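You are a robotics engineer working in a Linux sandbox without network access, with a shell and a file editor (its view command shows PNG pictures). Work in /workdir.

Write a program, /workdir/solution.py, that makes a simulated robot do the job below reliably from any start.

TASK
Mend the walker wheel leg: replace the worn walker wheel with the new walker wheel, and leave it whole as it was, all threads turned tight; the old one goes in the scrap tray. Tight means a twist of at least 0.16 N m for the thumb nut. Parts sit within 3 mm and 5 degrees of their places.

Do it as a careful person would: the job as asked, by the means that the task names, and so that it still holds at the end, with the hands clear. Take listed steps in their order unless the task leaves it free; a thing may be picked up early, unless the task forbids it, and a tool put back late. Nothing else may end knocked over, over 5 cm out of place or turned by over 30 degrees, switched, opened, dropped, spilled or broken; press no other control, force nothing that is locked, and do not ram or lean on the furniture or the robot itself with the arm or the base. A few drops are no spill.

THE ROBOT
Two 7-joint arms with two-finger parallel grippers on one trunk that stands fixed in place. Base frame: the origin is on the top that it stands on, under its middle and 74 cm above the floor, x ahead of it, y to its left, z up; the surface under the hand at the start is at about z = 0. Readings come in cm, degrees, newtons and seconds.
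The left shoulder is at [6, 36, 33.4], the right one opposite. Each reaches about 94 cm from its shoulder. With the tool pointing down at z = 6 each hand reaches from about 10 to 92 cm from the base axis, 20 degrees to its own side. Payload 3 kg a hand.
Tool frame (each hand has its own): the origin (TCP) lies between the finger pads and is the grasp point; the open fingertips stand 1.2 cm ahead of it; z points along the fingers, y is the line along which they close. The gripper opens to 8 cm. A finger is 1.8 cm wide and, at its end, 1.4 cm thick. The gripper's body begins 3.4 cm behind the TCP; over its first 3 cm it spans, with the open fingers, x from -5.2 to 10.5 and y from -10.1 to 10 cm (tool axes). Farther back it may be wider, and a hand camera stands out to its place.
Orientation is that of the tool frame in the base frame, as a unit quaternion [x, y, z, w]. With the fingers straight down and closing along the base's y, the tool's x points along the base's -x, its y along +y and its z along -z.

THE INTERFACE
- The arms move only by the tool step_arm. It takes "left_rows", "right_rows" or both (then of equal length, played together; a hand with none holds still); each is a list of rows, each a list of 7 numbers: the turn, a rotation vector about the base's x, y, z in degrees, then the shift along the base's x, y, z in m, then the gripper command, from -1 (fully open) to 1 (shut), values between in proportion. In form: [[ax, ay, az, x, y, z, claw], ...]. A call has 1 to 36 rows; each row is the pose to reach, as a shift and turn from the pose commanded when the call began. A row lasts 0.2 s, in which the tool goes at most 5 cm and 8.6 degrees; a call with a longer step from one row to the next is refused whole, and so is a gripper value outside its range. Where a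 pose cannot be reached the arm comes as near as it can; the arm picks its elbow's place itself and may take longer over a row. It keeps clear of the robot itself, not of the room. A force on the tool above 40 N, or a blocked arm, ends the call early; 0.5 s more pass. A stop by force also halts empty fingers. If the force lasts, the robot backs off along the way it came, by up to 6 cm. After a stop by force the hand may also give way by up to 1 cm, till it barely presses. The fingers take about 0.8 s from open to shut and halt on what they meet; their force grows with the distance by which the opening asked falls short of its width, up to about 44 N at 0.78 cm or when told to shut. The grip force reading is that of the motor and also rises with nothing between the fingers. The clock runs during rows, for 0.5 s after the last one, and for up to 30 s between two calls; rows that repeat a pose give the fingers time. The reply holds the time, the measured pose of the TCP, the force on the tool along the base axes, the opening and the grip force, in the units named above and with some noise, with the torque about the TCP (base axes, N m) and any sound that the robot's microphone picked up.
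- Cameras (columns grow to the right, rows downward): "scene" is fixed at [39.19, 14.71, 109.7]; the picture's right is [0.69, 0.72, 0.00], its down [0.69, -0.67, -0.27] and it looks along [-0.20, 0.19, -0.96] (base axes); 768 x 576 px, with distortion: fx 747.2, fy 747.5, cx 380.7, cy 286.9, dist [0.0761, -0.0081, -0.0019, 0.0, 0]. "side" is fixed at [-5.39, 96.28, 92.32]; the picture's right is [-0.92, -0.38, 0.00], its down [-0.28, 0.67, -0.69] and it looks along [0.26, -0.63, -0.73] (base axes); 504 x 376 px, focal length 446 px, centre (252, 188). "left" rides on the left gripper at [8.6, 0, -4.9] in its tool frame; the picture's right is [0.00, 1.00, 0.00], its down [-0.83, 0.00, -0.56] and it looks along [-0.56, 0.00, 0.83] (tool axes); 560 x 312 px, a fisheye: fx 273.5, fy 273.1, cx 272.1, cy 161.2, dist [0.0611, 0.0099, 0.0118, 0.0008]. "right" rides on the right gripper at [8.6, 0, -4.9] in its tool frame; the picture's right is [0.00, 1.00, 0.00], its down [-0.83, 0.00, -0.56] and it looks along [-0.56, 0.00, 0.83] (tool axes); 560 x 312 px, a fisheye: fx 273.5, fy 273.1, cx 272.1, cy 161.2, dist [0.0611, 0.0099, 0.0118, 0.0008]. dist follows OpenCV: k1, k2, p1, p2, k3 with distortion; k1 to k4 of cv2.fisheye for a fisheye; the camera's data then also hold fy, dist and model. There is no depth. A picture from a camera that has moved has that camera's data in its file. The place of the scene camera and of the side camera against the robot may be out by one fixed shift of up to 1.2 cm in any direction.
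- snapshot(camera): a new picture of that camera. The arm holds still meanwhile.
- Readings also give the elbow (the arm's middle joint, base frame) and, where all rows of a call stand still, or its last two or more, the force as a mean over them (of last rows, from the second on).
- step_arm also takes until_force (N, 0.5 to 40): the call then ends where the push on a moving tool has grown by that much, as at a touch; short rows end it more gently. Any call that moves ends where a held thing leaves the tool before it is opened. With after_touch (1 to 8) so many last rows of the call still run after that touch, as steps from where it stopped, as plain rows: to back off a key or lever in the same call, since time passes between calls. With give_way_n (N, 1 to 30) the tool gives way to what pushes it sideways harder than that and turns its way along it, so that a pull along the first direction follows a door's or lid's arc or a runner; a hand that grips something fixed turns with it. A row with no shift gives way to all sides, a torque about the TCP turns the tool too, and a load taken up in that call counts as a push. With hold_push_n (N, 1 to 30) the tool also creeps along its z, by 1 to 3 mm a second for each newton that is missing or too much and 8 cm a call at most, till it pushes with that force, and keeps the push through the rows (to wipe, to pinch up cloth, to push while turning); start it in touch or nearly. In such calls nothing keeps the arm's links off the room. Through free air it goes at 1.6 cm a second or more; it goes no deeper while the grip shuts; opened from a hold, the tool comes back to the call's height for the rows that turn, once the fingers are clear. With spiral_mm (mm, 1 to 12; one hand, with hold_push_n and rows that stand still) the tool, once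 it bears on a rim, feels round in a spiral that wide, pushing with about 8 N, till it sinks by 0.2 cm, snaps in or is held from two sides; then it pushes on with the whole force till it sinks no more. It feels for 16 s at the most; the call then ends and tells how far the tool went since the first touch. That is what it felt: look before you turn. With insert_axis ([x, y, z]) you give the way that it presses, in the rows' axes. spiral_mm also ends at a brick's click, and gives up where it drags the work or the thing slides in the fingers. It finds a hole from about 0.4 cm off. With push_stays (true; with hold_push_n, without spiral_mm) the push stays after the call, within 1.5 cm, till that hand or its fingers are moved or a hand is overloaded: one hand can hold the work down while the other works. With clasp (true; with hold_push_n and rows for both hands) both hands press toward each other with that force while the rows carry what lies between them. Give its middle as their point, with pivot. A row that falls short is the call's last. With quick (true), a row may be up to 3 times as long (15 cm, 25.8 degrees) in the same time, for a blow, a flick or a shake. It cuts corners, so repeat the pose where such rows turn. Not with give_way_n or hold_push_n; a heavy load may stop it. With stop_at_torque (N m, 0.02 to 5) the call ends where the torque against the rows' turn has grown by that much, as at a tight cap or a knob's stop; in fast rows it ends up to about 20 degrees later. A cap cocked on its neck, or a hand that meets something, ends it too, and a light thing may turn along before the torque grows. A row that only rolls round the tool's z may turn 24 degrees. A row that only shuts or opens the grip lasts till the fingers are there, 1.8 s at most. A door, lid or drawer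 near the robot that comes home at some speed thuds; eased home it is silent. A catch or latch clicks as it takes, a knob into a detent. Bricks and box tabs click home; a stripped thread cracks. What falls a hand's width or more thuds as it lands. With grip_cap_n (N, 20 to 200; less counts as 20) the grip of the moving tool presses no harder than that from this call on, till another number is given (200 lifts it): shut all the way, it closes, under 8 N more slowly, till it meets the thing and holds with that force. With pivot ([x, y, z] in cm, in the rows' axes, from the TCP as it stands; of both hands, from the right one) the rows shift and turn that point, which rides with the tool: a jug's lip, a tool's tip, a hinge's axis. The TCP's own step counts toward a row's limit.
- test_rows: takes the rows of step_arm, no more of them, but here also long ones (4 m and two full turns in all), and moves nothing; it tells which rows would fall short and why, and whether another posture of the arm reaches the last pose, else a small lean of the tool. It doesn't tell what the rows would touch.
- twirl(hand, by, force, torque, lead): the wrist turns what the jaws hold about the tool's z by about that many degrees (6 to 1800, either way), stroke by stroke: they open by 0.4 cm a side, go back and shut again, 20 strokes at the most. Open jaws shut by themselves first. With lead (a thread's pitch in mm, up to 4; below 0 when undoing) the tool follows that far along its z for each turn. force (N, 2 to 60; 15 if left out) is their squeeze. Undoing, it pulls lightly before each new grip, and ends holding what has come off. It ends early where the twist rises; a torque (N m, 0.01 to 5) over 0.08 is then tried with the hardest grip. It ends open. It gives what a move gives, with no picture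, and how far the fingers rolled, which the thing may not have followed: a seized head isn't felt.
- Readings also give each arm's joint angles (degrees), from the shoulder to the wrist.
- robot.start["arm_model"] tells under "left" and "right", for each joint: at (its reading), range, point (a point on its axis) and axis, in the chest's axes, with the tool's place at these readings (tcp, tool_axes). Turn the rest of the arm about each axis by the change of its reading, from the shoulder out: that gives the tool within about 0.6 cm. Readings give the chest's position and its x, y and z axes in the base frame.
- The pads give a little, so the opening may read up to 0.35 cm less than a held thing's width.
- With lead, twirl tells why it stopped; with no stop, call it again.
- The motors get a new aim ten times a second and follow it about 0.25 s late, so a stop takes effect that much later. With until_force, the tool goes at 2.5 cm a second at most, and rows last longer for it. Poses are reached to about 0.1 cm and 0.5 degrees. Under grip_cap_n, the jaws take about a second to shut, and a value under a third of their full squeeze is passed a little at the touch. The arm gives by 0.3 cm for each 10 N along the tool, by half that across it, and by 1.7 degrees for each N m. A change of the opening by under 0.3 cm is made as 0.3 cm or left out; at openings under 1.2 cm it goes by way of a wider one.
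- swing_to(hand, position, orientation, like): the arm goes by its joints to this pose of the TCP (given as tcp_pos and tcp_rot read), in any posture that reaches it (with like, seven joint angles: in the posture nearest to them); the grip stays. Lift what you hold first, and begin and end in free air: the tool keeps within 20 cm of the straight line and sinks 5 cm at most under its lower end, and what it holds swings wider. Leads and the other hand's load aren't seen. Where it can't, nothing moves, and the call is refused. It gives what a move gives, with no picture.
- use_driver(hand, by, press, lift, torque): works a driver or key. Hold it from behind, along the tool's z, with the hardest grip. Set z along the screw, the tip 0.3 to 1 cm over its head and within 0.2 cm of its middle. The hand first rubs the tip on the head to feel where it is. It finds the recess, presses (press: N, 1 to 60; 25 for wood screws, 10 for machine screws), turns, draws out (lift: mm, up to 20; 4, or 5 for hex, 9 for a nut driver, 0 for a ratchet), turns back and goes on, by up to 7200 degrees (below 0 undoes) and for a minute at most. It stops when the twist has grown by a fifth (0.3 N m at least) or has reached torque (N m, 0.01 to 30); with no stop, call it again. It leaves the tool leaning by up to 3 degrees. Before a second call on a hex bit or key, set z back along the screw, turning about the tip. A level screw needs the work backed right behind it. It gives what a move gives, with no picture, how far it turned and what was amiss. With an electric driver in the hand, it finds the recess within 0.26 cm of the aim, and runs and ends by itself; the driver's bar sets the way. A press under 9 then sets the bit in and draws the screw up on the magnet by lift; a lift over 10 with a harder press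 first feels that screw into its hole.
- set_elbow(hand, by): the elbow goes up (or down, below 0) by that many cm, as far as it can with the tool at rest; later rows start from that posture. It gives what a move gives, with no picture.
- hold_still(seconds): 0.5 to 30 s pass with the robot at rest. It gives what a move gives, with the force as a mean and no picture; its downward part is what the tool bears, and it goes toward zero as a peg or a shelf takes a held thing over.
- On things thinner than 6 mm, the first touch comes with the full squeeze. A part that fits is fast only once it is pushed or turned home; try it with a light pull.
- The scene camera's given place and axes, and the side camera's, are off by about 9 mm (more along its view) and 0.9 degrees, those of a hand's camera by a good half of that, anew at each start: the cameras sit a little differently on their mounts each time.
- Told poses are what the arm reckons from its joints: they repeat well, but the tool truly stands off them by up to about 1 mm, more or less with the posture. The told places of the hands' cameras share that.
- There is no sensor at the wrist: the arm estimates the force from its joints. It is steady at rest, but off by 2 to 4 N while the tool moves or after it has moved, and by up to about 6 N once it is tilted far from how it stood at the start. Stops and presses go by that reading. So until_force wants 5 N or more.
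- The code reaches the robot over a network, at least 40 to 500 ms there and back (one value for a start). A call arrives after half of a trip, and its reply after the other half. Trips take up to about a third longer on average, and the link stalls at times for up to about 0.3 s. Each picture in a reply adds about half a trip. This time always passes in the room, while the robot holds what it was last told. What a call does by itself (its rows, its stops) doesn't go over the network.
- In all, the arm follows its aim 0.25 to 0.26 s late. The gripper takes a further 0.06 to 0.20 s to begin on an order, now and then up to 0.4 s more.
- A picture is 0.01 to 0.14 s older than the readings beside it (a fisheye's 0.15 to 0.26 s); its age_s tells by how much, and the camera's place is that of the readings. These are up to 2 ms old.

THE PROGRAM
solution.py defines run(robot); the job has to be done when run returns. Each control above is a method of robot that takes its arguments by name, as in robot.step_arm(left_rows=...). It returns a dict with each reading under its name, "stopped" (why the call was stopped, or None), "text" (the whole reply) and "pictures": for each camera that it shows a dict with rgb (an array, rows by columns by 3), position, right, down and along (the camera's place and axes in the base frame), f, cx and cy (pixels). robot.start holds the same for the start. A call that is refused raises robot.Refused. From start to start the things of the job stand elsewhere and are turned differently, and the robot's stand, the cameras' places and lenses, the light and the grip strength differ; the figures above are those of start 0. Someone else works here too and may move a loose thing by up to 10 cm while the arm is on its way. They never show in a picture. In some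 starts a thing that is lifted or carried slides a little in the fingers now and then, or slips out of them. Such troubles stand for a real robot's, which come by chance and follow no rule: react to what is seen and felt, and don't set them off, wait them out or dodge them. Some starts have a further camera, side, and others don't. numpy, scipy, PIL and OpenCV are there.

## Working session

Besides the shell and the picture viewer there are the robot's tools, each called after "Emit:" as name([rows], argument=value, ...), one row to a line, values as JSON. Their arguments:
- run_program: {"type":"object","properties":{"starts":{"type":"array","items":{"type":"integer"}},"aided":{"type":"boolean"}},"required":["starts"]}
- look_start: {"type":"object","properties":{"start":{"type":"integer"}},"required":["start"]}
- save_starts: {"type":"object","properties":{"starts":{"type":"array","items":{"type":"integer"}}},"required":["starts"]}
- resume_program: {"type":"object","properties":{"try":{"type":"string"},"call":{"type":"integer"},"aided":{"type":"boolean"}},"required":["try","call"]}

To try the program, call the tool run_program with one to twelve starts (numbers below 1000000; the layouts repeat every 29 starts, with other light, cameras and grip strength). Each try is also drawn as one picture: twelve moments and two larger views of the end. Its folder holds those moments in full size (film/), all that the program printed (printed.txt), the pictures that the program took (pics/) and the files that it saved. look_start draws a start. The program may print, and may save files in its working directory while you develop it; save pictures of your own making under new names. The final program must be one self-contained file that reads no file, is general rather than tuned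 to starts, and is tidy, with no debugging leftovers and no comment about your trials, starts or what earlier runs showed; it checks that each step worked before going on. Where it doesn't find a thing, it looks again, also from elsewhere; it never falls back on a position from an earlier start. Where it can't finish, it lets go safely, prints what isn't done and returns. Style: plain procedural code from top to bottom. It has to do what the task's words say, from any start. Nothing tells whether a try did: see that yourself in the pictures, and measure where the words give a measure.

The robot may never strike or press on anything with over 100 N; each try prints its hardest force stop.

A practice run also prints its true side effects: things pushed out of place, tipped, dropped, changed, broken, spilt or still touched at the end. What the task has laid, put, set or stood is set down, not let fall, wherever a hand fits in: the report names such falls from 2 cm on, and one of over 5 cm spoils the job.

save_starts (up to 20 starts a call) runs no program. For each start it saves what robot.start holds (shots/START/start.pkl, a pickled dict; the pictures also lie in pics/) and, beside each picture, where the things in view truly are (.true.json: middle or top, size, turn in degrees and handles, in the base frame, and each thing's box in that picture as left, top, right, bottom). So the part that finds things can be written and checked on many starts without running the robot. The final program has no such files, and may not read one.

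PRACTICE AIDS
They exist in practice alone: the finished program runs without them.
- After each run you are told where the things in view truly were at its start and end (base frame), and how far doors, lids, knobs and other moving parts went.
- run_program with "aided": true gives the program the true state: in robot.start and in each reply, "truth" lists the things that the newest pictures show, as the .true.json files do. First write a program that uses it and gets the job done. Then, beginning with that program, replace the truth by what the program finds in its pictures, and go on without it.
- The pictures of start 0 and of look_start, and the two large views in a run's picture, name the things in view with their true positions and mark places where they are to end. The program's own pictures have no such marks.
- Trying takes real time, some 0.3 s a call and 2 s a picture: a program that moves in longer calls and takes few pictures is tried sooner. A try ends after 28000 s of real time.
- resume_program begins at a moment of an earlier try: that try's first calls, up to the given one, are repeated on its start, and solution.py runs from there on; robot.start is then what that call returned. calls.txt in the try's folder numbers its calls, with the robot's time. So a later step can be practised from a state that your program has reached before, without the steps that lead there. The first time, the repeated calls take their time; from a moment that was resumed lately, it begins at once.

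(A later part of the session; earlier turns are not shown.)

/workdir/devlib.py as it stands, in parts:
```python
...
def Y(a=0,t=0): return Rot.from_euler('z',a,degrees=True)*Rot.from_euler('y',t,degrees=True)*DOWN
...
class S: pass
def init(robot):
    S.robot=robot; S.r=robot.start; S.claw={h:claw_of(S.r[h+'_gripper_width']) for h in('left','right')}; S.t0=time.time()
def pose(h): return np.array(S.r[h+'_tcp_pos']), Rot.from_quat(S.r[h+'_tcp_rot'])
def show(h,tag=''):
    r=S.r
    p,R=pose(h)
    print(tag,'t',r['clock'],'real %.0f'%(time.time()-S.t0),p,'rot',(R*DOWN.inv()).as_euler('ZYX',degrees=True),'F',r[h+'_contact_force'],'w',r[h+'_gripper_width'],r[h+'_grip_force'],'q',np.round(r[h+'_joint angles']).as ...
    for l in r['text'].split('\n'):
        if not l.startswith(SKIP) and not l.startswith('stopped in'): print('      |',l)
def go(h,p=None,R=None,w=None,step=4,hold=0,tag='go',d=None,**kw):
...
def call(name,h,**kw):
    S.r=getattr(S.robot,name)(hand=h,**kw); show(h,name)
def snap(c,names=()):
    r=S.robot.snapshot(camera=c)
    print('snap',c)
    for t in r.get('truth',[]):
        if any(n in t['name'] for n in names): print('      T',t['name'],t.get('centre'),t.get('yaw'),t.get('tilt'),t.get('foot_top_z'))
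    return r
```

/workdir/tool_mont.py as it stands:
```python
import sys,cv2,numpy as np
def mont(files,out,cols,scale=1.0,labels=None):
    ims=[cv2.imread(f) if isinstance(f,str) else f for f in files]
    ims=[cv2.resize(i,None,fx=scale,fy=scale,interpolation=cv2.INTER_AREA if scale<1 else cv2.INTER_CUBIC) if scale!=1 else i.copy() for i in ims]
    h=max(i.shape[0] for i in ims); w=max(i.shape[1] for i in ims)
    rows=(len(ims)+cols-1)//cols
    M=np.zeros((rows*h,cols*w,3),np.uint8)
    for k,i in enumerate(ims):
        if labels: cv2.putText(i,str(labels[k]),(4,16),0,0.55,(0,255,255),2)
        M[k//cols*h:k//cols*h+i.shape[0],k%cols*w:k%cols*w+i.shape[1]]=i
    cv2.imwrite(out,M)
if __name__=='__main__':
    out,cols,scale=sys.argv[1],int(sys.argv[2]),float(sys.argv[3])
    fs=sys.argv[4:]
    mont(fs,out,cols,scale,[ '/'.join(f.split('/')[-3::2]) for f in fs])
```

View /workdir/v/m1.png

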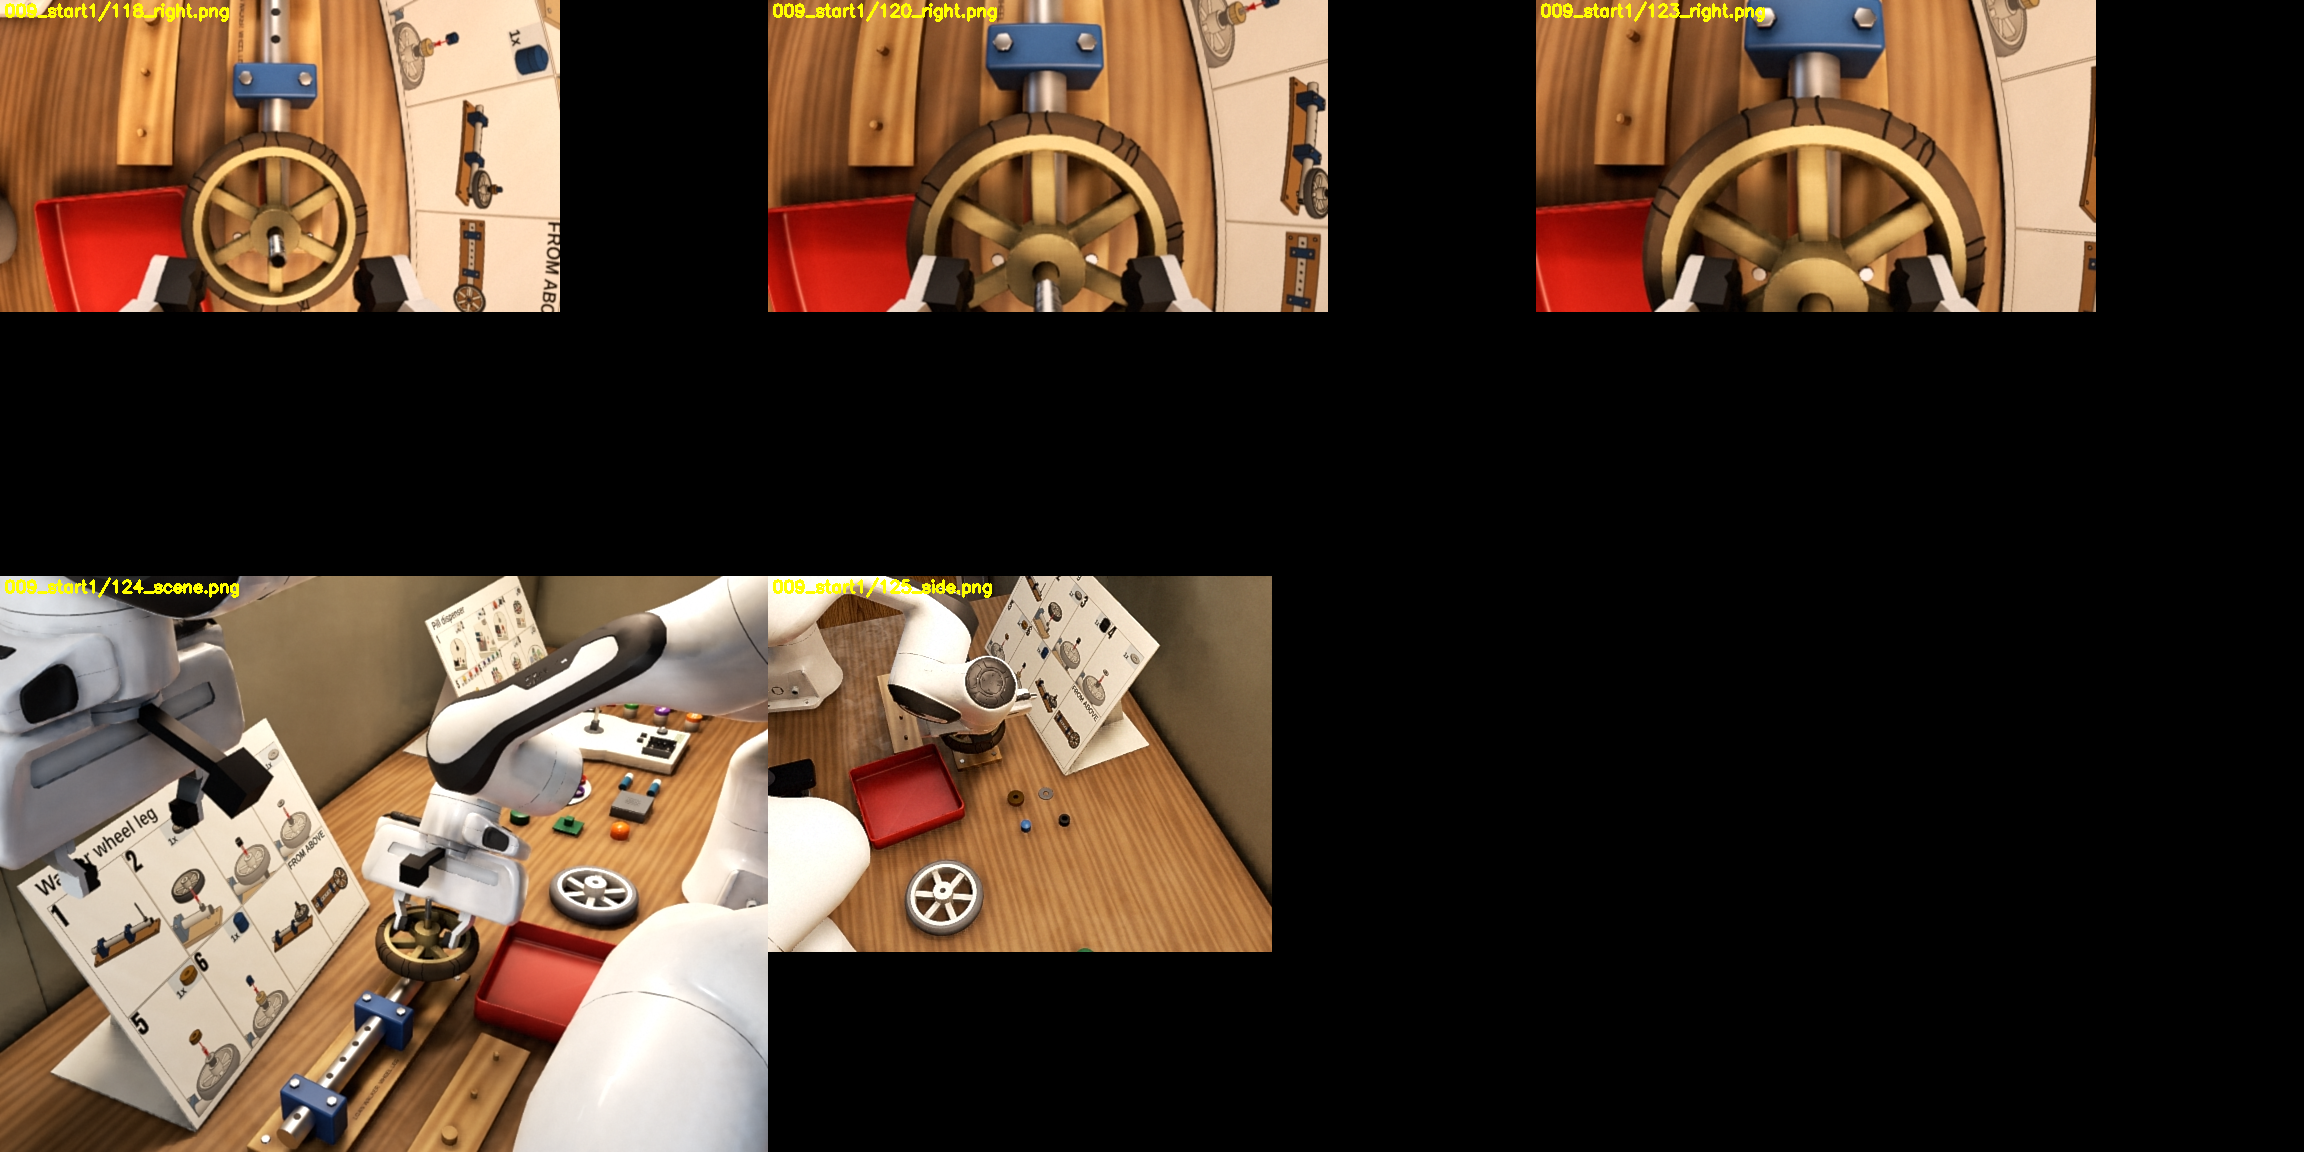

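```bash
cd /workdir; cat > solution.py <<'E'
import sys; sys.path.insert(0,'/workdir')
from devlib import *
def run(robot):
    init(robot)
    h='right'
    R=Y(-90+0,35)
    go(h,[36,4,9.7],R)
    go(h,w=0,hold=4); snap(h,['worn'])
    go(h,d=[0,0,9.5],step=1.5); snap(h,['worn'])
    go(h,[36.15,4.1,18.0],R,hold=1)
    go(h,d=[0,0,-1.5],step=.15,until_force=6); snap(h,['worn'])
    go(h,hold=2,hold_push_n=6,spiral_mm=4,insert_axis=[0,0,-1]); snap(h,['worn'])
    go(h,[36,4,9.3],R,step=.5,until_force=10); snap(h,['worn'])
    go(h,w=5,hold=2)
    go(h,d=[0,0,10]); snap(h,['worn'])
    go(h,[40,-5,22],Y(0),w=4)
    S.r=robot.swing_to(hand=h,position=[45.95,-10,16],orientation=[0,1,0,0],like=[30,0,0,140,0,40,30]); show(h,'swing')
    go(h,[45.95,-10,2],Y(0))
    go(h,d=[0,0,-1.2],step=.1,until_force=5); snap(h,['washer'])
    go(h,w=0,hold=4); 
    go(h,d=[0,0,16]); snap(h,['washer'])
E
```

```text
(no output)
```

Emit:
resume_program(try="009_start1", call=101, aided=true)

```text
start 1: the program ran to its end; ended at 395 s after 23 calls; force stops 0; side effects: ww washer is still touched; picture: runs/010_start1/film.png
truly, at the start (base frame, cm): new walker wheel middle [23.4, -24.7, 1.7], turned 158.0 degrees; spacer bush middle [36.0, 4.0, 10.5], turned -90.0 degrees; axle washer middle [36.0, 4.0, 11.3], turned -90.0 degrees; thumb nut middle [36.0, 4.0, 12.2], turned -90.0 degrees; axle cap middle [36.0, 4.0, 14.1], turned -90.0 degrees; worn walker wheel middle [36.0, 4.0, 8.1], turned -90.0 degrees; scrap top [21.2, -3.2, 0.4], turned -83.0 degrees; wheel leaflet middle [58.1, 14.7, 13.3], turned -84.0 degrees; knurled knob middle [41.0, -41.0, 1.0], turned -90.0 degrees; window lid middle [33.0, -42.5, 1.2], turned -90.0 degrees
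truly, at the end (base frame, cm): new walker wheel middle [23.4, -24.7, 1.7], turned 158.0 degrees; spacer bush middle [47.0, -16.9, 0.7], turned -88.0 degrees; axle washer middle [45.9, -10.0, 16.1], turned -48.0 degrees; thumb nut middle [40.1, -9.8, 0.7], turned 73.0 degrees; axle cap middle [40.0, -16.0, 0.9], turned -91.0 degrees; worn walker wheel middle [36.0, 4.0, 8.1], turned -88.0 degrees; scrap top [21.2, -3.2, 0.4], turned -83.0 degrees; wheel leaflet middle [58.1, 14.7, 13.3], turned -84.0 degrees; scrap tray middle [21.2, -3.2, 1.8], turned -83.0 degrees; knurled knob middle [41.0, -41.0, 1.0], turned -90.0 degrees; window lid middle [33.0, -42.5, 1.2], turned -90.0 degrees; peg board middle [23.5, 20.0, 0.9], turned -90.0 degrees; alarm lens middle [25.0, -44.5, 1.2], turned -90.0 degrees
 rot [-90.01  34.82   0.25] F [-2.1, 0.1, -2.2] w 2.97 45.4 q [-42, -39, 92, 144, 100, 54, 70] 
go t 367.2 real 9 [36.12  4.09 17.33] rot [-89.94  34.72   0.19] F [-0.6, 0.0, -0.8] w 2.97 45.2 q [-43, -39, 94, 144, 101, 54, 69] row 7 (right hand): the force on the tool changed by as much as was asked; the commanded pose now lies on the row's line, as far along as the tool got
snap right
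      T worn walker wheel [36.1, 4.2, 15.7] -89.0 1 [14.0, 17.5]
go t 375.8 real 19 [35.97  3.99 11.37] rot [-89.97  34.8    0.09] F [-2.2, -2.3, -2.5] w 2.97 45.0 q [-53, -43, 106, 142, 110, 54, 62] 
      | the right tool went since the first touch: [-0.17, -0.14, -5.99]
snap right
      T worn walker wheel [36.0, 4.1, 9.7] -89.0 1 [8.0, 11.5]
go t 377.9 real 22 [35.99  3.99  9.73] rot [-89.91  34.9    0.03] F [-3.0, -1.1, 0.0] w 2.97 45.4 q [-56, -45, 109, 142, 113, 55, 60] row 5 (right hand): the force on the tool changed by as much as was asked; the commanded pose now lies on the row's line, as far along as the tool got
snap right
      T worn walker wheel [36.0, 4.1, 8.1] -88.0 0 [6.4, 9.9]
go t 379.6 real 25 [35.99  3.99  9.73] rot [-89.91  34.9    0.03] F [-2.4, -0.9, -0.7] w 4.96 0.2 q [-56, -45, 109, 142, 113, 55, 60] 
go t 380.9 real 26 [35.99  4.   19.74] rot [-89.97  34.8    0.09] F [-2.1, -1.0, -1.7] w 4.96 0.1 q [-38, -37, 88, 144, 96, 53, 72] 
snap right
      T worn walker wheel [36.0, 4.0, 8.1] -88.0 0 [6.4, 9.8]
go t 384.2 real 29 [40.07 -4.99 22.  ] rot [-0.12  0.23 -0.23] F [-1.9, 0.3, -2.5] w 3.95 0.0 q [-42, -41, 83, 139, 49, 59, 7] 
swing t 387.3 real 31 [ 46.   -10.    16.05] rot [-0.11  0.23  0.11] F [-2.9, -0.6, -2.0] w 3.95 0.0 q [31, 5, 2, 142, 0, 34, 33] 
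go t 388.8 real 32 [45.85 -9.98  1.92] rot [-0.11 -0.23 -0.23] F [-0.9, -1.3, -1.8] w 3.95 0.0 q [32, 27, 1, 139, -3, 14, 35] 
go t 391.3 real 33 [45.93 -9.93  1.24] rot [-0.11 -0.23 -0.23] F [-1.8, -1.0, -0.6] w 3.95 0.0 q [32, 28, 1, 139, -3, 13, 35] row 10 (right hand): the force on the tool changed by as much as was asked; the commanded pose now lies on the row's line, as far along as the tool got
snap right
      T axle washer [46.0, -10.0, 0.1] -89.0 0 [0.0, 0.3]
go t 393.3 real 36 [45.87 -9.98  1.25] rot [-0.11 -0.34 -0.23] F [-1.2, -0.9, -1.8] w 2.66 45.1 q [32, 28, 1, 139, -3, 13, 35] 
go t 394.7 real 38 [ 45.84 -10.    17.28] rot [-0.11 -0.34 -0.23] F [-3.2, -1.3, -2.1] w 2.66 44.8 q [31, 3, 2, 142, -1, 35, 34] 
snap right
      T axle washer [45.9, -10.0, 16.1] -48.0 0 [16.0, 16.3]
```

```bash
cd /workdir; cat > solution.py <<'E'
import sys; sys.path.insert(0,'/workdir')
from devlib import *
def fine(h,p,R):
    go(h,p,R,hold=1)
    if np.linalg.norm(pose(h)[0]-p)>.04: go(h,p,R,hold=1)
def run(robot):
    init(robot)
    h='right'; S.claw[h]=1
    go(h,[46,-10,1.6]); go(h,d=[0,0,-.6],step=.1,until_force=5); go(h,w=4,hold=1); go(h,d=[0,0,3])
    go(h,[47,-16.9,4]); go(h,[47,-16.9,1.5]); go(h,w=0,hold=3); go(h,d=[0,0,16])
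    fine(h,[36,4,16.2],Y(0)); snap(h,['spacer'])
    go(h,d=[0,0,-5.4],step=.5,until_force=6); snap(h,['spacer']); go(h,w=4,hold=1); go(h,[36,4,18])
    go(h,[46,-10,18]); go(h,[46,-10,1.6]); go(h,d=[0,0,-.6],step=.1,until_force=5); go(h,w=0,hold=3); go(h,d=[0,0,16])
    fine(h,[36,4,16.0],Y(0)); snap(h,['washer'])
    go(h,d=[0,0,-4.2],step=.5,until_force=6); snap(h,['washer']); go(h,w=4.4,hold=1); go(h,[36,4,18])
    go(h,[40.1,-9.8,18],Y(90)); go(h,[40.1,-9.8,1.5],Y(90)); go(h,w=0,hold=3); go(h,d=[0,0,16])
    go(h,[36,4,17],Y(180)); 
    fine(h,[36,4,16.0],Y(220)); snap(h,['nut'])
    go(h,d=[0,0,-3.2],step=.3,until_force=6); snap(h,['nut'])
E
```

```text
(no output)
```

Emit:
resume_program(try="010_start1", call=124, aided=true)

```text
start 1: the program ran to its end; ended at 447 s after 37 calls; force stops 0; side effects: ww nut is still touched; picture: runs/011_start1/film.png
truly, at the start (base frame, cm): new walker wheel middle [23.4, -24.7, 1.7], turned 158.0 degrees; spacer bush middle [36.0, 4.0, 10.5], turned -90.0 degrees; axle washer middle [36.0, 4.0, 11.3], turned -90.0 degrees; thumb nut middle [36.0, 4.0, 12.2], turned -90.0 degrees; axle cap middle [36.0, 4.0, 14.1], turned -90.0 degrees; worn walker wheel middle [36.0, 4.0, 8.1], turned -90.0 degrees; scrap top [21.2, -3.2, 0.4], turned -83.0 degrees; wheel leaflet middle [58.1, 14.7, 13.3], turned -84.0 degrees; knurled knob middle [41.0, -41.0, 1.0], turned -90.0 degrees; window lid middle [33.0, -42.5, 1.2], turned -90.0 degrees
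truly, at the end (base frame, cm): new walker wheel middle [23.4, -24.7, 1.7], turned 158.0 degrees; spacer bush middle [36.0, 4.0, 10.5], turned -88.0 degrees; axle washer middle [43.4, 6.6, 0.1], turned -118.0 degrees; thumb nut middle [36.0, 4.0, 13.0], turned -149.0 degrees; axle cap middle [40.0, -16.0, 0.9], turned -91.0 degrees; worn walker wheel middle [36.0, 4.1, 8.1], turned -88.0 degrees; scrap top [21.2, -3.2, 0.4], turned -83.0 degrees; scrap tray middle [21.2, -3.2, 1.8], turned -83.0 degrees; peg board middle [23.5, 20.0, 0.9], turned -90.0 degrees; wheel leaflet middle [58.1, 14.7, 13.3], turned -84.0 degrees
 -10.03   1.23] rot [-0.12  0.23 -0.23] F [-2.2, -0.9, -0.5] w 2.66 45.1 q [28, 28, 4, 139, -8, 14, 39] 
go t 424.1 real 32 [ 45.96 -10.1   17.23] rot [-0.12  0.23 -0.23] F [-1.8, -1.5, -1.0] w 2.66 45.5 q [24, 3, 9, 142, -1, 36, 34] 
go t 425.9 real 35 [36.01  4.09 15.98] rot [ 0.23 -0.12  0.34] F [-0.8, -2.0, -1.9] w 2.66 45.3 q [35, 8, 17, 137, -4, 34, 56] 
go t 426.9 real 36 [35.99  3.88 15.99] rot [-0.23 -0.   -0.23] F [0.3, -0.3, -1.1] w 2.66 44.6 q [36, 8, 17, 137, -4, 35, 56] 
snap right
      T axle washer [36.2, 3.9, 14.9] -89.0 0 [14.8, 15.0]
go t 428.4 real 39 [36.02  3.93 15.39] rot [-0.23 -0.   -0.11] F [-2.0, 0.8, -0.8] w 2.66 45.1 q [36, 9, 17, 137, -5, 34, 57] row 3 (right hand): the force on the tool changed by as much as was asked; the commanded pose now lies on the row's line, as far along as the tool got
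snap right
      T axle washer [36.2, 3.9, 14.3] -89.0 6 [14.0, 14.6]
go t 429.8 real 43 [36.02  3.93 15.39] rot [-0.23 -0.   -0.11] F [-1.9, 0.4, -1.3] w 4.37 0.3 q [36, 9, 17, 137, -5, 34, 57] 
go t 430.6 real 43 [36.    3.99 18.03] rot [-0.23 -0.   -0.11] F [-0.5, -1.3, -1.6] w 4.37 0.0 q [35, 6, 18, 137, -3, 38, 56] 
go t 433.6 real 46 [40.09 -9.8  17.98] rot [90.32 -0.32 -0.16] F [-1.0, -1.1, -0.7] w 4.37 0.0 q [27, -5, 11, 150, 2, 34, -54] 
go t 435.3 real 48 [40.11 -9.8   1.46] rot [89.51  0.65 -0.  ] F [-1.1, -0.7, -1.0] w 4.37 0.0 q [31, 24, 4, 147, -12, 9, -42] 
go t 436.9 real 50 [40.09 -9.81  1.45] rot [89.51  0.49 -0.  ] F [-1.1, -0.5, -0.9] w 3.02 45.2 q [31, 24, 4, 147, -12, 9, -42] 
go t 438.3 real 52 [40.12 -9.8  17.54] rot [89.51  0.49 -0.  ] F [-0.8, -1.1, -3.3] w 3.02 44.8 q [25, -4, 13, 150, 1, 34, -52] 
go t 441.3 real 56 [35.95  4.04 16.96] rot [-179.89   -0.34    0.11] F [0.7, 0.5, -1.7] w 3.0 44.7 q [32, 7, 21, 137, -4, 37, -124] 
go t 443.2 real 59 [36.04  4.   15.95] rot [-140.27    0.25   -0.03] F [-2.8, 0.7, -1.0] w 3.0 45.0 q [28, 9, 25, 137, -7, 35, -162] 
go t 444.2 real 60 [36.    4.   16.01] rot [-139.76    0.25   -0.03] F [-1.8, 1.0, -1.7] w 3.0 44.6 q [28, 9, 25, 137, -7, 35, -162] 
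snap right
      T thumb nut [36.0, 4.0, 15.2] -150.0 0 [14.5, 15.9]
go t 446.9 real 66 [35.98  3.99 13.76] rot [-139.76    0.25   -0.03] F [-3.4, -0.2, 0.6] w 2.97 44.9 q [28, 12, 24, 138, -9, 32, -160] row 10 (right hand): the force on the tool changed by as much as was asked; the commanded pose now lies on the row's line, as far along as the tool got
snap right
      T thumb nut [36.0, 4.0, 13.0] -149.0 0 [12.3, 13.7]
```

```bash
cd /workdir; tail -1 runs/011_start1/calls.txt; cat > solution.py <<'E'
import sys; sys.path.insert(0,'/workdir')
from devlib import *
def stroke(h,ang,dz,claw,**kw):
    n=int(np.ceil(abs(ang)/23.5))
    rows=[[0,0,ang*i/n,0,0,dz*i/n/100,claw] for i in range(1,n+1)]
    S.r=S.robot.step_arm(**{h+'_rows':rows},**kw); show(h,'stroke'); print('      T',S.r[h+'_wrist_torque'])
def run(robot):
    init(robot)
    h='right'; S.claw[h]=1
    for i in range(6):
        stroke(h,-270,-.125*270/360-(0.05 if i==0 else 0),1,stop_at_torque=.25); 
        if i in (0,1,5): snap(h,['nut'])
        go(h,w=4,hold=1)
        stroke(h,270,0,0)
        go(h,w=0)
    call('twirl',h,by=1200,force=20,lead=1.25,torque=.25); snap(h,['nut']); print(S.r['text'][-300:])
E
```

```text
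161 447.1 s snapshot
```

Emit:
resume_program(try="011_start1", call=161, aided=true)

```text
start 1: the program ran to its end; ended at 501 s after 29 calls; force stops 0; side effects: none; picture: runs/012_start1/film.png
truly, at the start (base frame, cm): new walker wheel middle [23.4, -24.7, 1.7], turned 158.0 degrees; spacer bush middle [36.0, 4.0, 10.5], turned -90.0 degrees; axle washer middle [36.0, 4.0, 11.3], turned -90.0 degrees; thumb nut middle [36.0, 4.0, 12.2], turned -90.0 degrees; axle cap middle [36.0, 4.0, 14.1], turned -90.0 degrees; worn walker wheel middle [36.0, 4.0, 8.1], turned -90.0 degrees; scrap top [21.2, -3.2, 0.4], turned -83.0 degrees; wheel leaflet middle [58.1, 14.7, 13.3], turned -84.0 degrees; knurled knob middle [41.0, -41.0, 1.0], turned -90.0 degrees; window lid middle [33.0, -42.5, 1.2], turned -90.0 degrees
truly, at the end (base frame, cm): new walker wheel middle [23.4, -24.7, 1.7], turned 158.0 degrees; spacer bush middle [36.0, 4.0, 10.5], turned -88.0 degrees; axle washer middle [43.4, 6.6, 0.1], turned -118.0 degrees; thumb nut middle [39.7, -8.7, 0.7], turned 102.0 degrees; axle cap middle [40.0, -16.0, 0.9], turned -91.0 degrees; worn walker wheel middle [36.0, 4.1, 8.1], turned -88.0 degrees; scrap top [21.2, -3.2, 0.4], turned -83.0 degrees; scrap tray middle [21.2, -3.2, 1.8], turned -83.0 degrees; wheel leaflet middle [58.1, 14.7, 13.3], turned -84.0 degrees; peg board middle [23.5, 20.0, 0.9], turned -90.0 degrees; knurled knob middle [41.0, -41.0, 1.0], turned -90.0 degrees; window lid middle [33.0, -42.5, 1.2], turned -90.0 degrees; alarm lens middle [25.0, -44.5, 1.2], turned -90.0 degrees
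d one
      T [0.21, -0.18, -0.02]
go t 475.6 real 27 [39.28 -7.06 12.91] rot [157.74   0.38   0.16] F [-2.4, -0.9, -1.1] w 4.0 0.1 q [22, 5, 18, 149, -4, 27, -113] 
stroke t 479.9 real 30 [39.3  -7.04 12.93] rot [-59.49   0.58   0.33] F [-2.2, 0.4, -1.5] w 4.0 0.1 q [-50, 85, 89, 142, -87, 85, -208] 
      | right hand out of reach, approached as far as the arm can: row 7 (row 7: joint 7 at its end (1 is at the shoulder); short by 0.0 cm and 15.0 degrees)
      T [0.03, -0.16, -0.07]
go t 481.1 real 31 [39.29 -7.04 12.93] rot [-58.98   0.58   0.33] F [-2.5, 0.1, -1.8] w 0.0 34.9 q [-50, 85, 89, 142, -87, 85, -209] 
stroke t 484.1 real 34 [39.27 -7.03 12.85] rot [30.27  0.3   0.2 ] F [-1.0, 0.6, -2.3] w 0.0 35.1 q [-49, 68, 86, 142, -78, 71, 60] 
      T [0.16, -0.13, 0.01]
go t 485.6 real 35 [39.27 -7.04 12.84] rot [30.6  0.3  0.2] F [-1.3, 0.6, -2.7] w 4.0 0.1 q [-48, 68, 86, 142, -78, 71, 60] 
stroke t 488.6 real 37 [39.33 -7.05 12.81] rot [-58.57   0.57   0.08] F [-1.9, -0.7, -1.6] w 4.0 0.0 q [-50, 83, 89, 142, -86, 83, -210] 
      T [0.33, -0.16, 0.01]
go t 489.8 real 39 [39.31 -7.03 12.81] rot [-59.49   0.47   0.13] F [-2.1, -0.7, -1.4] w 0.0 35.2 q [-50, 83, 89, 142, -86, 83, -209] 
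stroke t 492.8 real 41 [39.25 -7.07 12.73] rot [30.27  0.44  0.12] F [-0.9, 0.1, 1.2] w 0.0 35.0 q [-49, 74, 87, 142, -82, 76, 61] 
      T [0.07, -0.05, 0.21]
snap right
      T thumb nut [39.7, -8.7, 0.7] 102.0 0 [0.0, 1.4]
go t 494.6 real 44 [39.25 -7.06 12.74] rot [30.74  0.44  0.12] F [-0.7, 0.2, 1.3] w 4.0 0.0 q [-49, 74, 87, 142, -82, 76, 60] 
stroke t 497.6 real 46 [39.26 -7.06 12.7 ] rot [-58.82   0.47   0.13] F [-2.2, 0.2, -0.2] w 4.0 0.1 q [-50, 84, 89, 142, -87, 84, -209] 
      T [-0.01, 0.05, 0.03]
go t 498.9 real 47 [39.26 -7.05 12.7 ] rot [-59.08   0.47   0.13] F [-2.5, 0.3, 0.0] w 0.0 34.9 q [-50, 84, 89, 142, -87, 84, -209] 
twirl t 501.0 real 48 [39.26 -7.05 12.7 ] rot [-59.08   0.47   0.13] F [-2.5, 0.3, 0.1] w 0.0 35.1 q [-50, 84, 89, 142, -87, 84, -209] the jaws are shut, and hold nothing
      | fingers rolled: 0.0
      | strokes: 0
      | stopped: the jaws are shut, and hold nothing
snap right
      T thumb nut [39.7, -8.7, 0.7] 102.0 0 [0.0, 1.4]
ngles: [-49.5, 83.9, 88.9, 141.7, -87.0, 84.0, -208.9]
right_elbow: [32.7, -54.62, 36.6]
chest position: [0.01, -0.0, 33.4]
chest axes: [[1.0, 0.0, 0.0], [0.0, 1.0, 0.0], [0.0, 0.0, 1.0]]
stops so far: 1, the hardest at 40 N
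fingers rolled: 0.0
strokes: 0
stopped: the jaws are shut, and hold nothing
```

```bash
cd /workdir; cut -c1-200 runs/012_start1/printed.txt | head -24
```

```text
stroke t 448.8 real 3 [39.3  -7.07 13.09] rot [-33.97   0.65   0.16] F [-0.4, -1.4, -1.4] w 0.0 35.1 q [36, 4, 5, 149, 0, 27, 74] row 9 (right hand): the torque grew by the amount asked; the commanded
      T [0.26, 0.19, 0.14]
snap right
      T thumb nut [39.7, -8.7, 0.7] 102.0 0 [0.0, 1.4]
go t 450.4 real 5 [39.29 -7.07 13.08] rot [-33.97   0.65   0.16] F [-0.4, -1.4, -1.4] w 4.0 0.1 q [36, 4, 5, 149, 0, 27, 74] 
stroke t 453.4 real 7 [39.28 -7.05 13.09] rot [-123.28    0.71    0.12] F [-1.7, 0.5, -1.6] w 4.0 0.0 q [17, 4, 24, 149, -4, 26, -193] 
      T [-0.02, -0.32, 0.07]
go t 454.7 real 8 [39.28 -7.06 13.08] rot [-123.69    0.71    0.12] F [-1.5, 0.3, -1.6] w 0.0 35.4 q [17, 4, 24, 149, -4, 26, -193] 
stroke t 457.7 real 10 [39.28 -7.06 13.02] rot [-34.08   0.36   0.01] F [-2.0, -1.2, -0.4] w 0.0 35.5 q [32, 4, 9, 149, 0, 27, 75] 
      T [0.26, -0.19, 0.09]
snap right
      T thumb nut [39.7, -8.7, 0.7] 102.0 0 [0.0, 1.4]
go t 459.3 real 13 [39.29 -7.06 13.02] rot [-33.72   0.47  -0.02] F [-1.8, -1.2, -0.6] w 4.0 0.1 q [32, 4, 9, 149, 0, 27, 75] 
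stroke t 462.3 real 15 [39.29 -7.04 13.02] rot [-123.38    0.76    0.28] F [-0.2, 0.4, 0.1] w 4.0 0.0 q [13, 5, 27, 149, -5, 26, -192] 
      T [0.11, 0.19, 0.02]
go t 463.7 real 16 [39.29 -7.05 13.01] rot [-123.69    0.76    0.28] F [-0.7, -0.1, 0.3] w 0.0 35.0 q [13, 5, 27, 149, -5, 26, -192] 
stroke t 466.8 real 20 [39.27 -7.05 12.96] rot [-34.3    0.72   0.38] F [-0.9, -0.6, -2.2] w 0.0 34.0 q [30, 4, 11, 149, 0, 26, 75] 
      T [0.32, 0.07, 0.0]
go t 468.2 real 21 [39.26 -7.04 12.95] rot [-33.97   0.72   0.38] F [-0.7, 0.1, -2.1] w 4.0 0.0 q [30, 4, 11, 149, 0, 26, 75] 
stroke t 471.2 real 23 [39.27 -7.04 12.93] rot [-123.79    0.57   -0.09] F [-0.6, -0.7, -2.3] w 4.0 0.1 q [17, 5, 23, 149, -4, 26, -193] 
      T [0.22, -0.01, -0.05]
go t 472.4 real 24 [39.26 -7.05 12.92] rot [-124.05    0.57   -0.09] F [-0.9, -0.6, -2.6] w 0.0 34.5 q [17, 5, 23, 149, -4, 26, -192] 
stroke t 474.2 real 26 [39.28 -7.06 12.92] rot [157.85   0.38   0.16] F [-2.4, -1.0, -1.1] w 0.0 34.3 q [22, 5, 18, 149, -4, 27, -113] row 4 (right hand): the torque grew by the amount asked; the comm
      T [0.21, -0.18, -0.02]
```

```bash
cd /workdir; cat > devvis.py <<'E'
import json,glob,pickle,cv2,numpy as np
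from scipy.spatial.transform import Rotation as Rot
from scipy.optimize import least_squares
np.set_printoptions(precision=3,suppress=True,linewidth=160)
def load(png):
    d=json.load(open(png[:-4]+'.json'))
    for k in('position','right','down','along','dist'):
        if k in d: d[k]=np.array(d[k],float)
    d['rgb']=cv2.imread(png)[:,:,::-1].copy(); d['name']=png
    return d
def camera(pic,c=np.zeros(6)):
    A=np.array([pic['right'],pic['down'],pic['along']])
    u,_,v=np.linalg.svd(A); A=u@v
    return pic['position']+c[:3]@A, Rot.from_rotvec(c[3:],degrees=True).as_matrix().T@A
def project(pic,X,c=np.zeros(6)):
    p,A=camera(pic,c); P=(np.asarray(X)-p)@A.T
    r=np.hypot(P[...,0],P[...,1])+1e-9; t=np.arctan2(r,P[...,2]); k=pic['dist']; t2=t*t
    s=t*(1+t2*(k[0]+t2*(k[1]+t2*(k[2]+t2*k[3]))))/r
    return np.stack([pic['cx']+pic['f']*s*P[...,0],pic['cy']+pic['fy']*s*P[...,1]],-1)
def rays(pic,uv,c=np.zeros(6)):
    p,A=camera(pic,c); uv=np.asarray(uv,float)
    a=(uv[...,0]-pic['cx'])/pic['f']; b=(uv[...,1]-pic['cy'])/pic['fy']; d=np.hypot(a,b)+1e-9
    T=np.linspace(0,1.6,2000); k=pic['dist']; t=np.interp(d,T*(1+k[0]*T**2+k[1]*T**4+k[2]*T**6+k[3]*T**8),T)
    return p,np.stack([np.sin(t)*a/d,np.sin(t)*b/d,np.cos(t)],-1)@A
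def ortho(pic,z,cx,cy,half,res,c=np.zeros(6)):
    g=np.arange(-half,half+1e-6,res); X,Y=np.meshgrid(cx+g,cy-g)
    uv=project(pic,np.stack([X,Y,X*0+z],-1),c).astype(np.float32)
    return cv2.remap(pic['rgb'],uv[...,0],uv[...,1],cv2.INTER_CUBIC)
def ba(pics):
    sift=cv2.SIFT_create(contrastThreshold=.02); F=[]
    for p in pics:
        g=cv2.resize(cv2.cvtColor(p['rgb'],cv2.COLOR_RGB2GRAY),None,fx=2,fy=2,interpolation=cv2.INTER_CUBIC)
        m=np.full(g.shape,255,np.uint8); m[470:]=0
        k,d=sift.detectAndCompute(g,m); F.append((np.array([q.pt for q in k])/2-.375,d))
    M=[]
    for i in range(len(pics)):
        for j in range(i):
            if np.linalg.norm(pics[i]['position']-pics[j]['position'])<1.5: continue
            m=[a for a,b in cv2.BFMatcher().knnMatch(F[i][1],F[j][1],k=2) if a.distance<.7*b.distance]
            if len(m)>5: M.append((i,j,F[i][0][[a.queryIdx for a in m]],F[j][0][[a.trainIdx for a in m]]))
    def res(c):
        o=[]
        for i,j,a,b in M:
            p,u=rays(pics[i],a,c); q,v=rays(pics[j],b,c); t=(q-p)/np.linalg.norm(q-p)
            o.append(273*(np.cross(u,v)@t)/np.sqrt((np.cross(u,t)**2).sum(1)+(np.cross(v,t)**2).sum(1)))
        return np.concatenate(o+[c*.5])
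    c=np.zeros(6)
    for s in(5,2,.5): c=least_squares(res,c,loss='cauchy',f_scale=s).x
    r=res(c); print('matches',len(r),'inl',(abs(r)<1).sum(),'med',np.median(abs(r)),c)
    return c
E
cat > t1.py <<'E'
from devvis import *
from tool_mont import mont
fs=sorted(glob.glob('runs/009_start1/pics/*right.png'))
pics=[load(f) for f in fs]
for p in pics: print(p['name'][-13:],p['position'],p['along']) if 0 else 0
c=ba(pics); np.save('c1.npy',c)
print(len(pics),[p['name'][-13:-10] for p in pics])
E
python3 t1.py
```

```text
matches 437 inl 246 med 0.6448272830546782 [ -5.728   6.786 -12.527  -0.128   1.317   0.16 ]
5 ['109', '113', '118', '120', '123']
```

```bash
cd /workdir; cat > t1.py <<'E'
from devvis import *
from tool_mont import mont
fs=sorted(glob.glob('runs/004_start1/pics/*right.png'))+sorted(glob.glob('runs/008_start1/pics/*right.png'))+sorted(glob.glob('runs/009_start1/pics/*right.png'))
pics=[load(f) for f in fs]
c=ba(pics); np.save('c1.npy',c)
E
python3 t1.py; cat > t2.py <<'E'
from devvis import *
from tool_mont import mont
c=np.load('c1.npy')
# radial profiles of the wheel at several heights in two views
pics=[load(f) for f in ['runs/009_start1/pics/118_right.png','runs/008_start1/pics/083_right.png','runs/004_start1/pics/040_right.png']]
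ims=[]
for p,z in[(pics[0],9.2),(pics[1],9.2),(pics[2],9.2)]:
    o=ortho(p,z,36,4,7,.025,c)[:,:,::-1].copy()
    for r in(1.55,4.5,5.2,6.25): 
        for a in range(0,360,6): cv2.circle(o,(int(280+r*40*np.cos(np.radians(a))),int(280+r*40*np.sin(np.radians(a)))),1,(0,255,0),-1)
    ims.append(o)
mont(ims,'v/m1.png',3)
E
python3 t2.py
```

```text
matches 8819 inl 4273 med 1.1474875829732132 [-0.338  0.383  1.22   0.232 -0.087 -0.052]
```

View /workdir/v/m1.png

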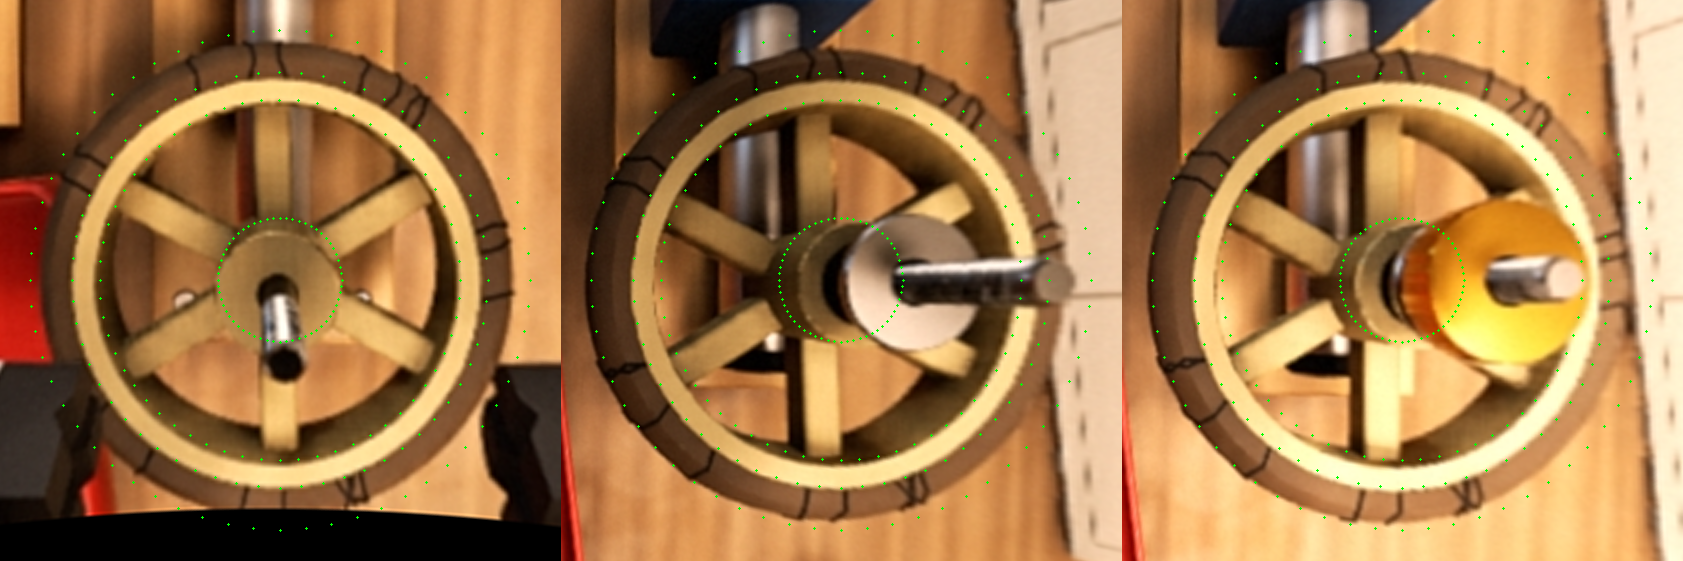

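```bash
cd /workdir; cat >> devvis.py <<'E'
from scipy.ndimage import map_coordinates, gaussian_filter1d
def ring(x,y,z,r,a): return np.stack([x+r*np.cos(a),y+r*np.sin(a),z+0*a],-1)
def edges(pic,pts,outer,c,reach,sign,img=None):
    uv=project(pic,pts,c); n=project(pic,outer,c)-uv; n/=np.linalg.norm(n,axis=1)[:,None]
    s=np.arange(-reach-2,reach+2.01,.25); q=uv[:,None]+n[:,None]*s[None,:,None]
    g=pic['rgb'].astype(float)@[.3,.55,.15] if img is None else img
    prof=map_coordinates(g,[q[...,1],q[...,0]],order=3,mode='nearest')
    d=gaussian_filter1d(prof,2.5,axis=1,order=1)*4
    d=d*sign if sign else abs(d)
    k=8+np.argmax(d[:,8:-8],1); i=np.arange(len(k)); a,b,e=d[i,k-1],d[i,k],d[i,k+1]
    off=s[k]+.25*np.clip(.5*(a-e)/(a-2*b+e-1e-9),-1,1)
    ok=(b>4)&(b>=a)&(b>=e)&(uv[:,0]>3)&(uv[:,0]<556)&(uv[:,1]>3)&(uv[:,1]<308)
    return uv+n*off[:,None],n,ok,b
E
cat > t3.py <<'E'
from devvis import *
fs=['runs/004_start1/pics/%s_right.png'%k for k in('026','037','040')]+['runs/008_start1/pics/%s_right.png'%k for k in('070','083','085','089')]+['runs/009_start1/pics/%s_right.png'%k for k in('109','118','120')]
pics=[load(f) for f in fs]
a=np.linspace(0,2*np.pi,120,endpoint=False)
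x=np.r_[np.load('c1.npy'),36,4,9.2,5.1,4.55]
for reach in(7,5,3,2,2):
    E=[]
    for p in pics:
        for k,sg in((9,-1),(10,1)):
            e,n,ok,b=edges(p,ring(*x[6:9],x[k],a),ring(*x[6:9],x[k]+.05,a),x[:6],reach,sg); E.append((p,k,a[ok],e[ok],n[ok]))
    def res(x,split=False):
        o=[((project(p,ring(*x[6:9],x[k],aa),x[:6])-e)*n).sum(1) for p,k,aa,e,n in E]
        return o if split else np.concatenate(o+[x[:6]*2])
    x=least_squares(res,x,loss='cauchy',f_scale=reach/5).x
    print(x,np.median(abs(res(x))))
print([ (round(float(np.median(abs(r))),2),len(r)) for r in res(x,True)])
np.save('c1.npy',x[:6])
E
python3 t3.py
```

```text
[-0.291  0.28   1.515  0.227  0.094 -0.265 36.035  3.985  8.629  5.158  4.6  ] 0.42974041700168486
[-0.316  0.265  1.6    0.135  0.204 -0.206 36.031  3.986  8.701  5.131  4.579] 0.33655274024756543
[-0.33   0.243  1.548  0.142  0.243 -0.21  36.031  3.986  8.643  5.164  4.607] 0.32085973541577545
[-0.332  0.254  1.567  0.16   0.246 -0.206 36.029  3.987  8.657  5.154  4.598] 0.31116390160868324
[-0.333  0.251  1.563  0.159  0.248 -0.206 36.029  3.987  8.652  5.157  4.6  ] 0.3126571967566966
[(1.12, 96), (1.02, 101), (0.47, 108), (0.23, 104), (0.41, 120), (0.45, 110), (0.23, 120), (0.18, 115), (0.31, 118), (0.19, 117), (0.34, 99), (0.33, 105), (0.36, 116), (0.54, 118), (0.26, 116), (0.42, 118), (0.16, 120), (0.12, 120), (0.31, 59), (0.45, 61)]
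```

```bash
cd /workdir; cat > t3.py <<'E'
from devvis import *
from tool_mont import mont
fs=['runs/004_start1/pics/%s_right.png'%k for k in('037','040')]+['runs/008_start1/pics/%s_right.png'%k for k in('070','083','085','089')]+['runs/009_start1/pics/%s_right.png'%k for k in('109','118','120')]
pics=[load(f) for f in fs]
a=np.linspace(0,2*np.pi,120,endpoint=False)
c=np.load('c1.npy')
ims=[]
for p,z,r in[(pics[1],12.9,1.5),(pics[3],11.45,1.4),(pics[4],11.45,1.4),(pics[7],9.8,1.5),(pics[3],14.2,.4),(pics[5],11.2,1.0)]:
    o=ortho(p,z,36,4,2.5,.0125,c)[:,:,::-1].copy()
    for a in range(0,360,10): cv2.circle(o,(int(200+r*80*np.cos(np.radians(a))),int(200+r*80*np.sin(np.radians(a)))),1,(0,255,0),-1)
    ims.append(o)
mont(ims,'v/m1.png',3)
E
python3 t3.py
```

```text
(no output)
```

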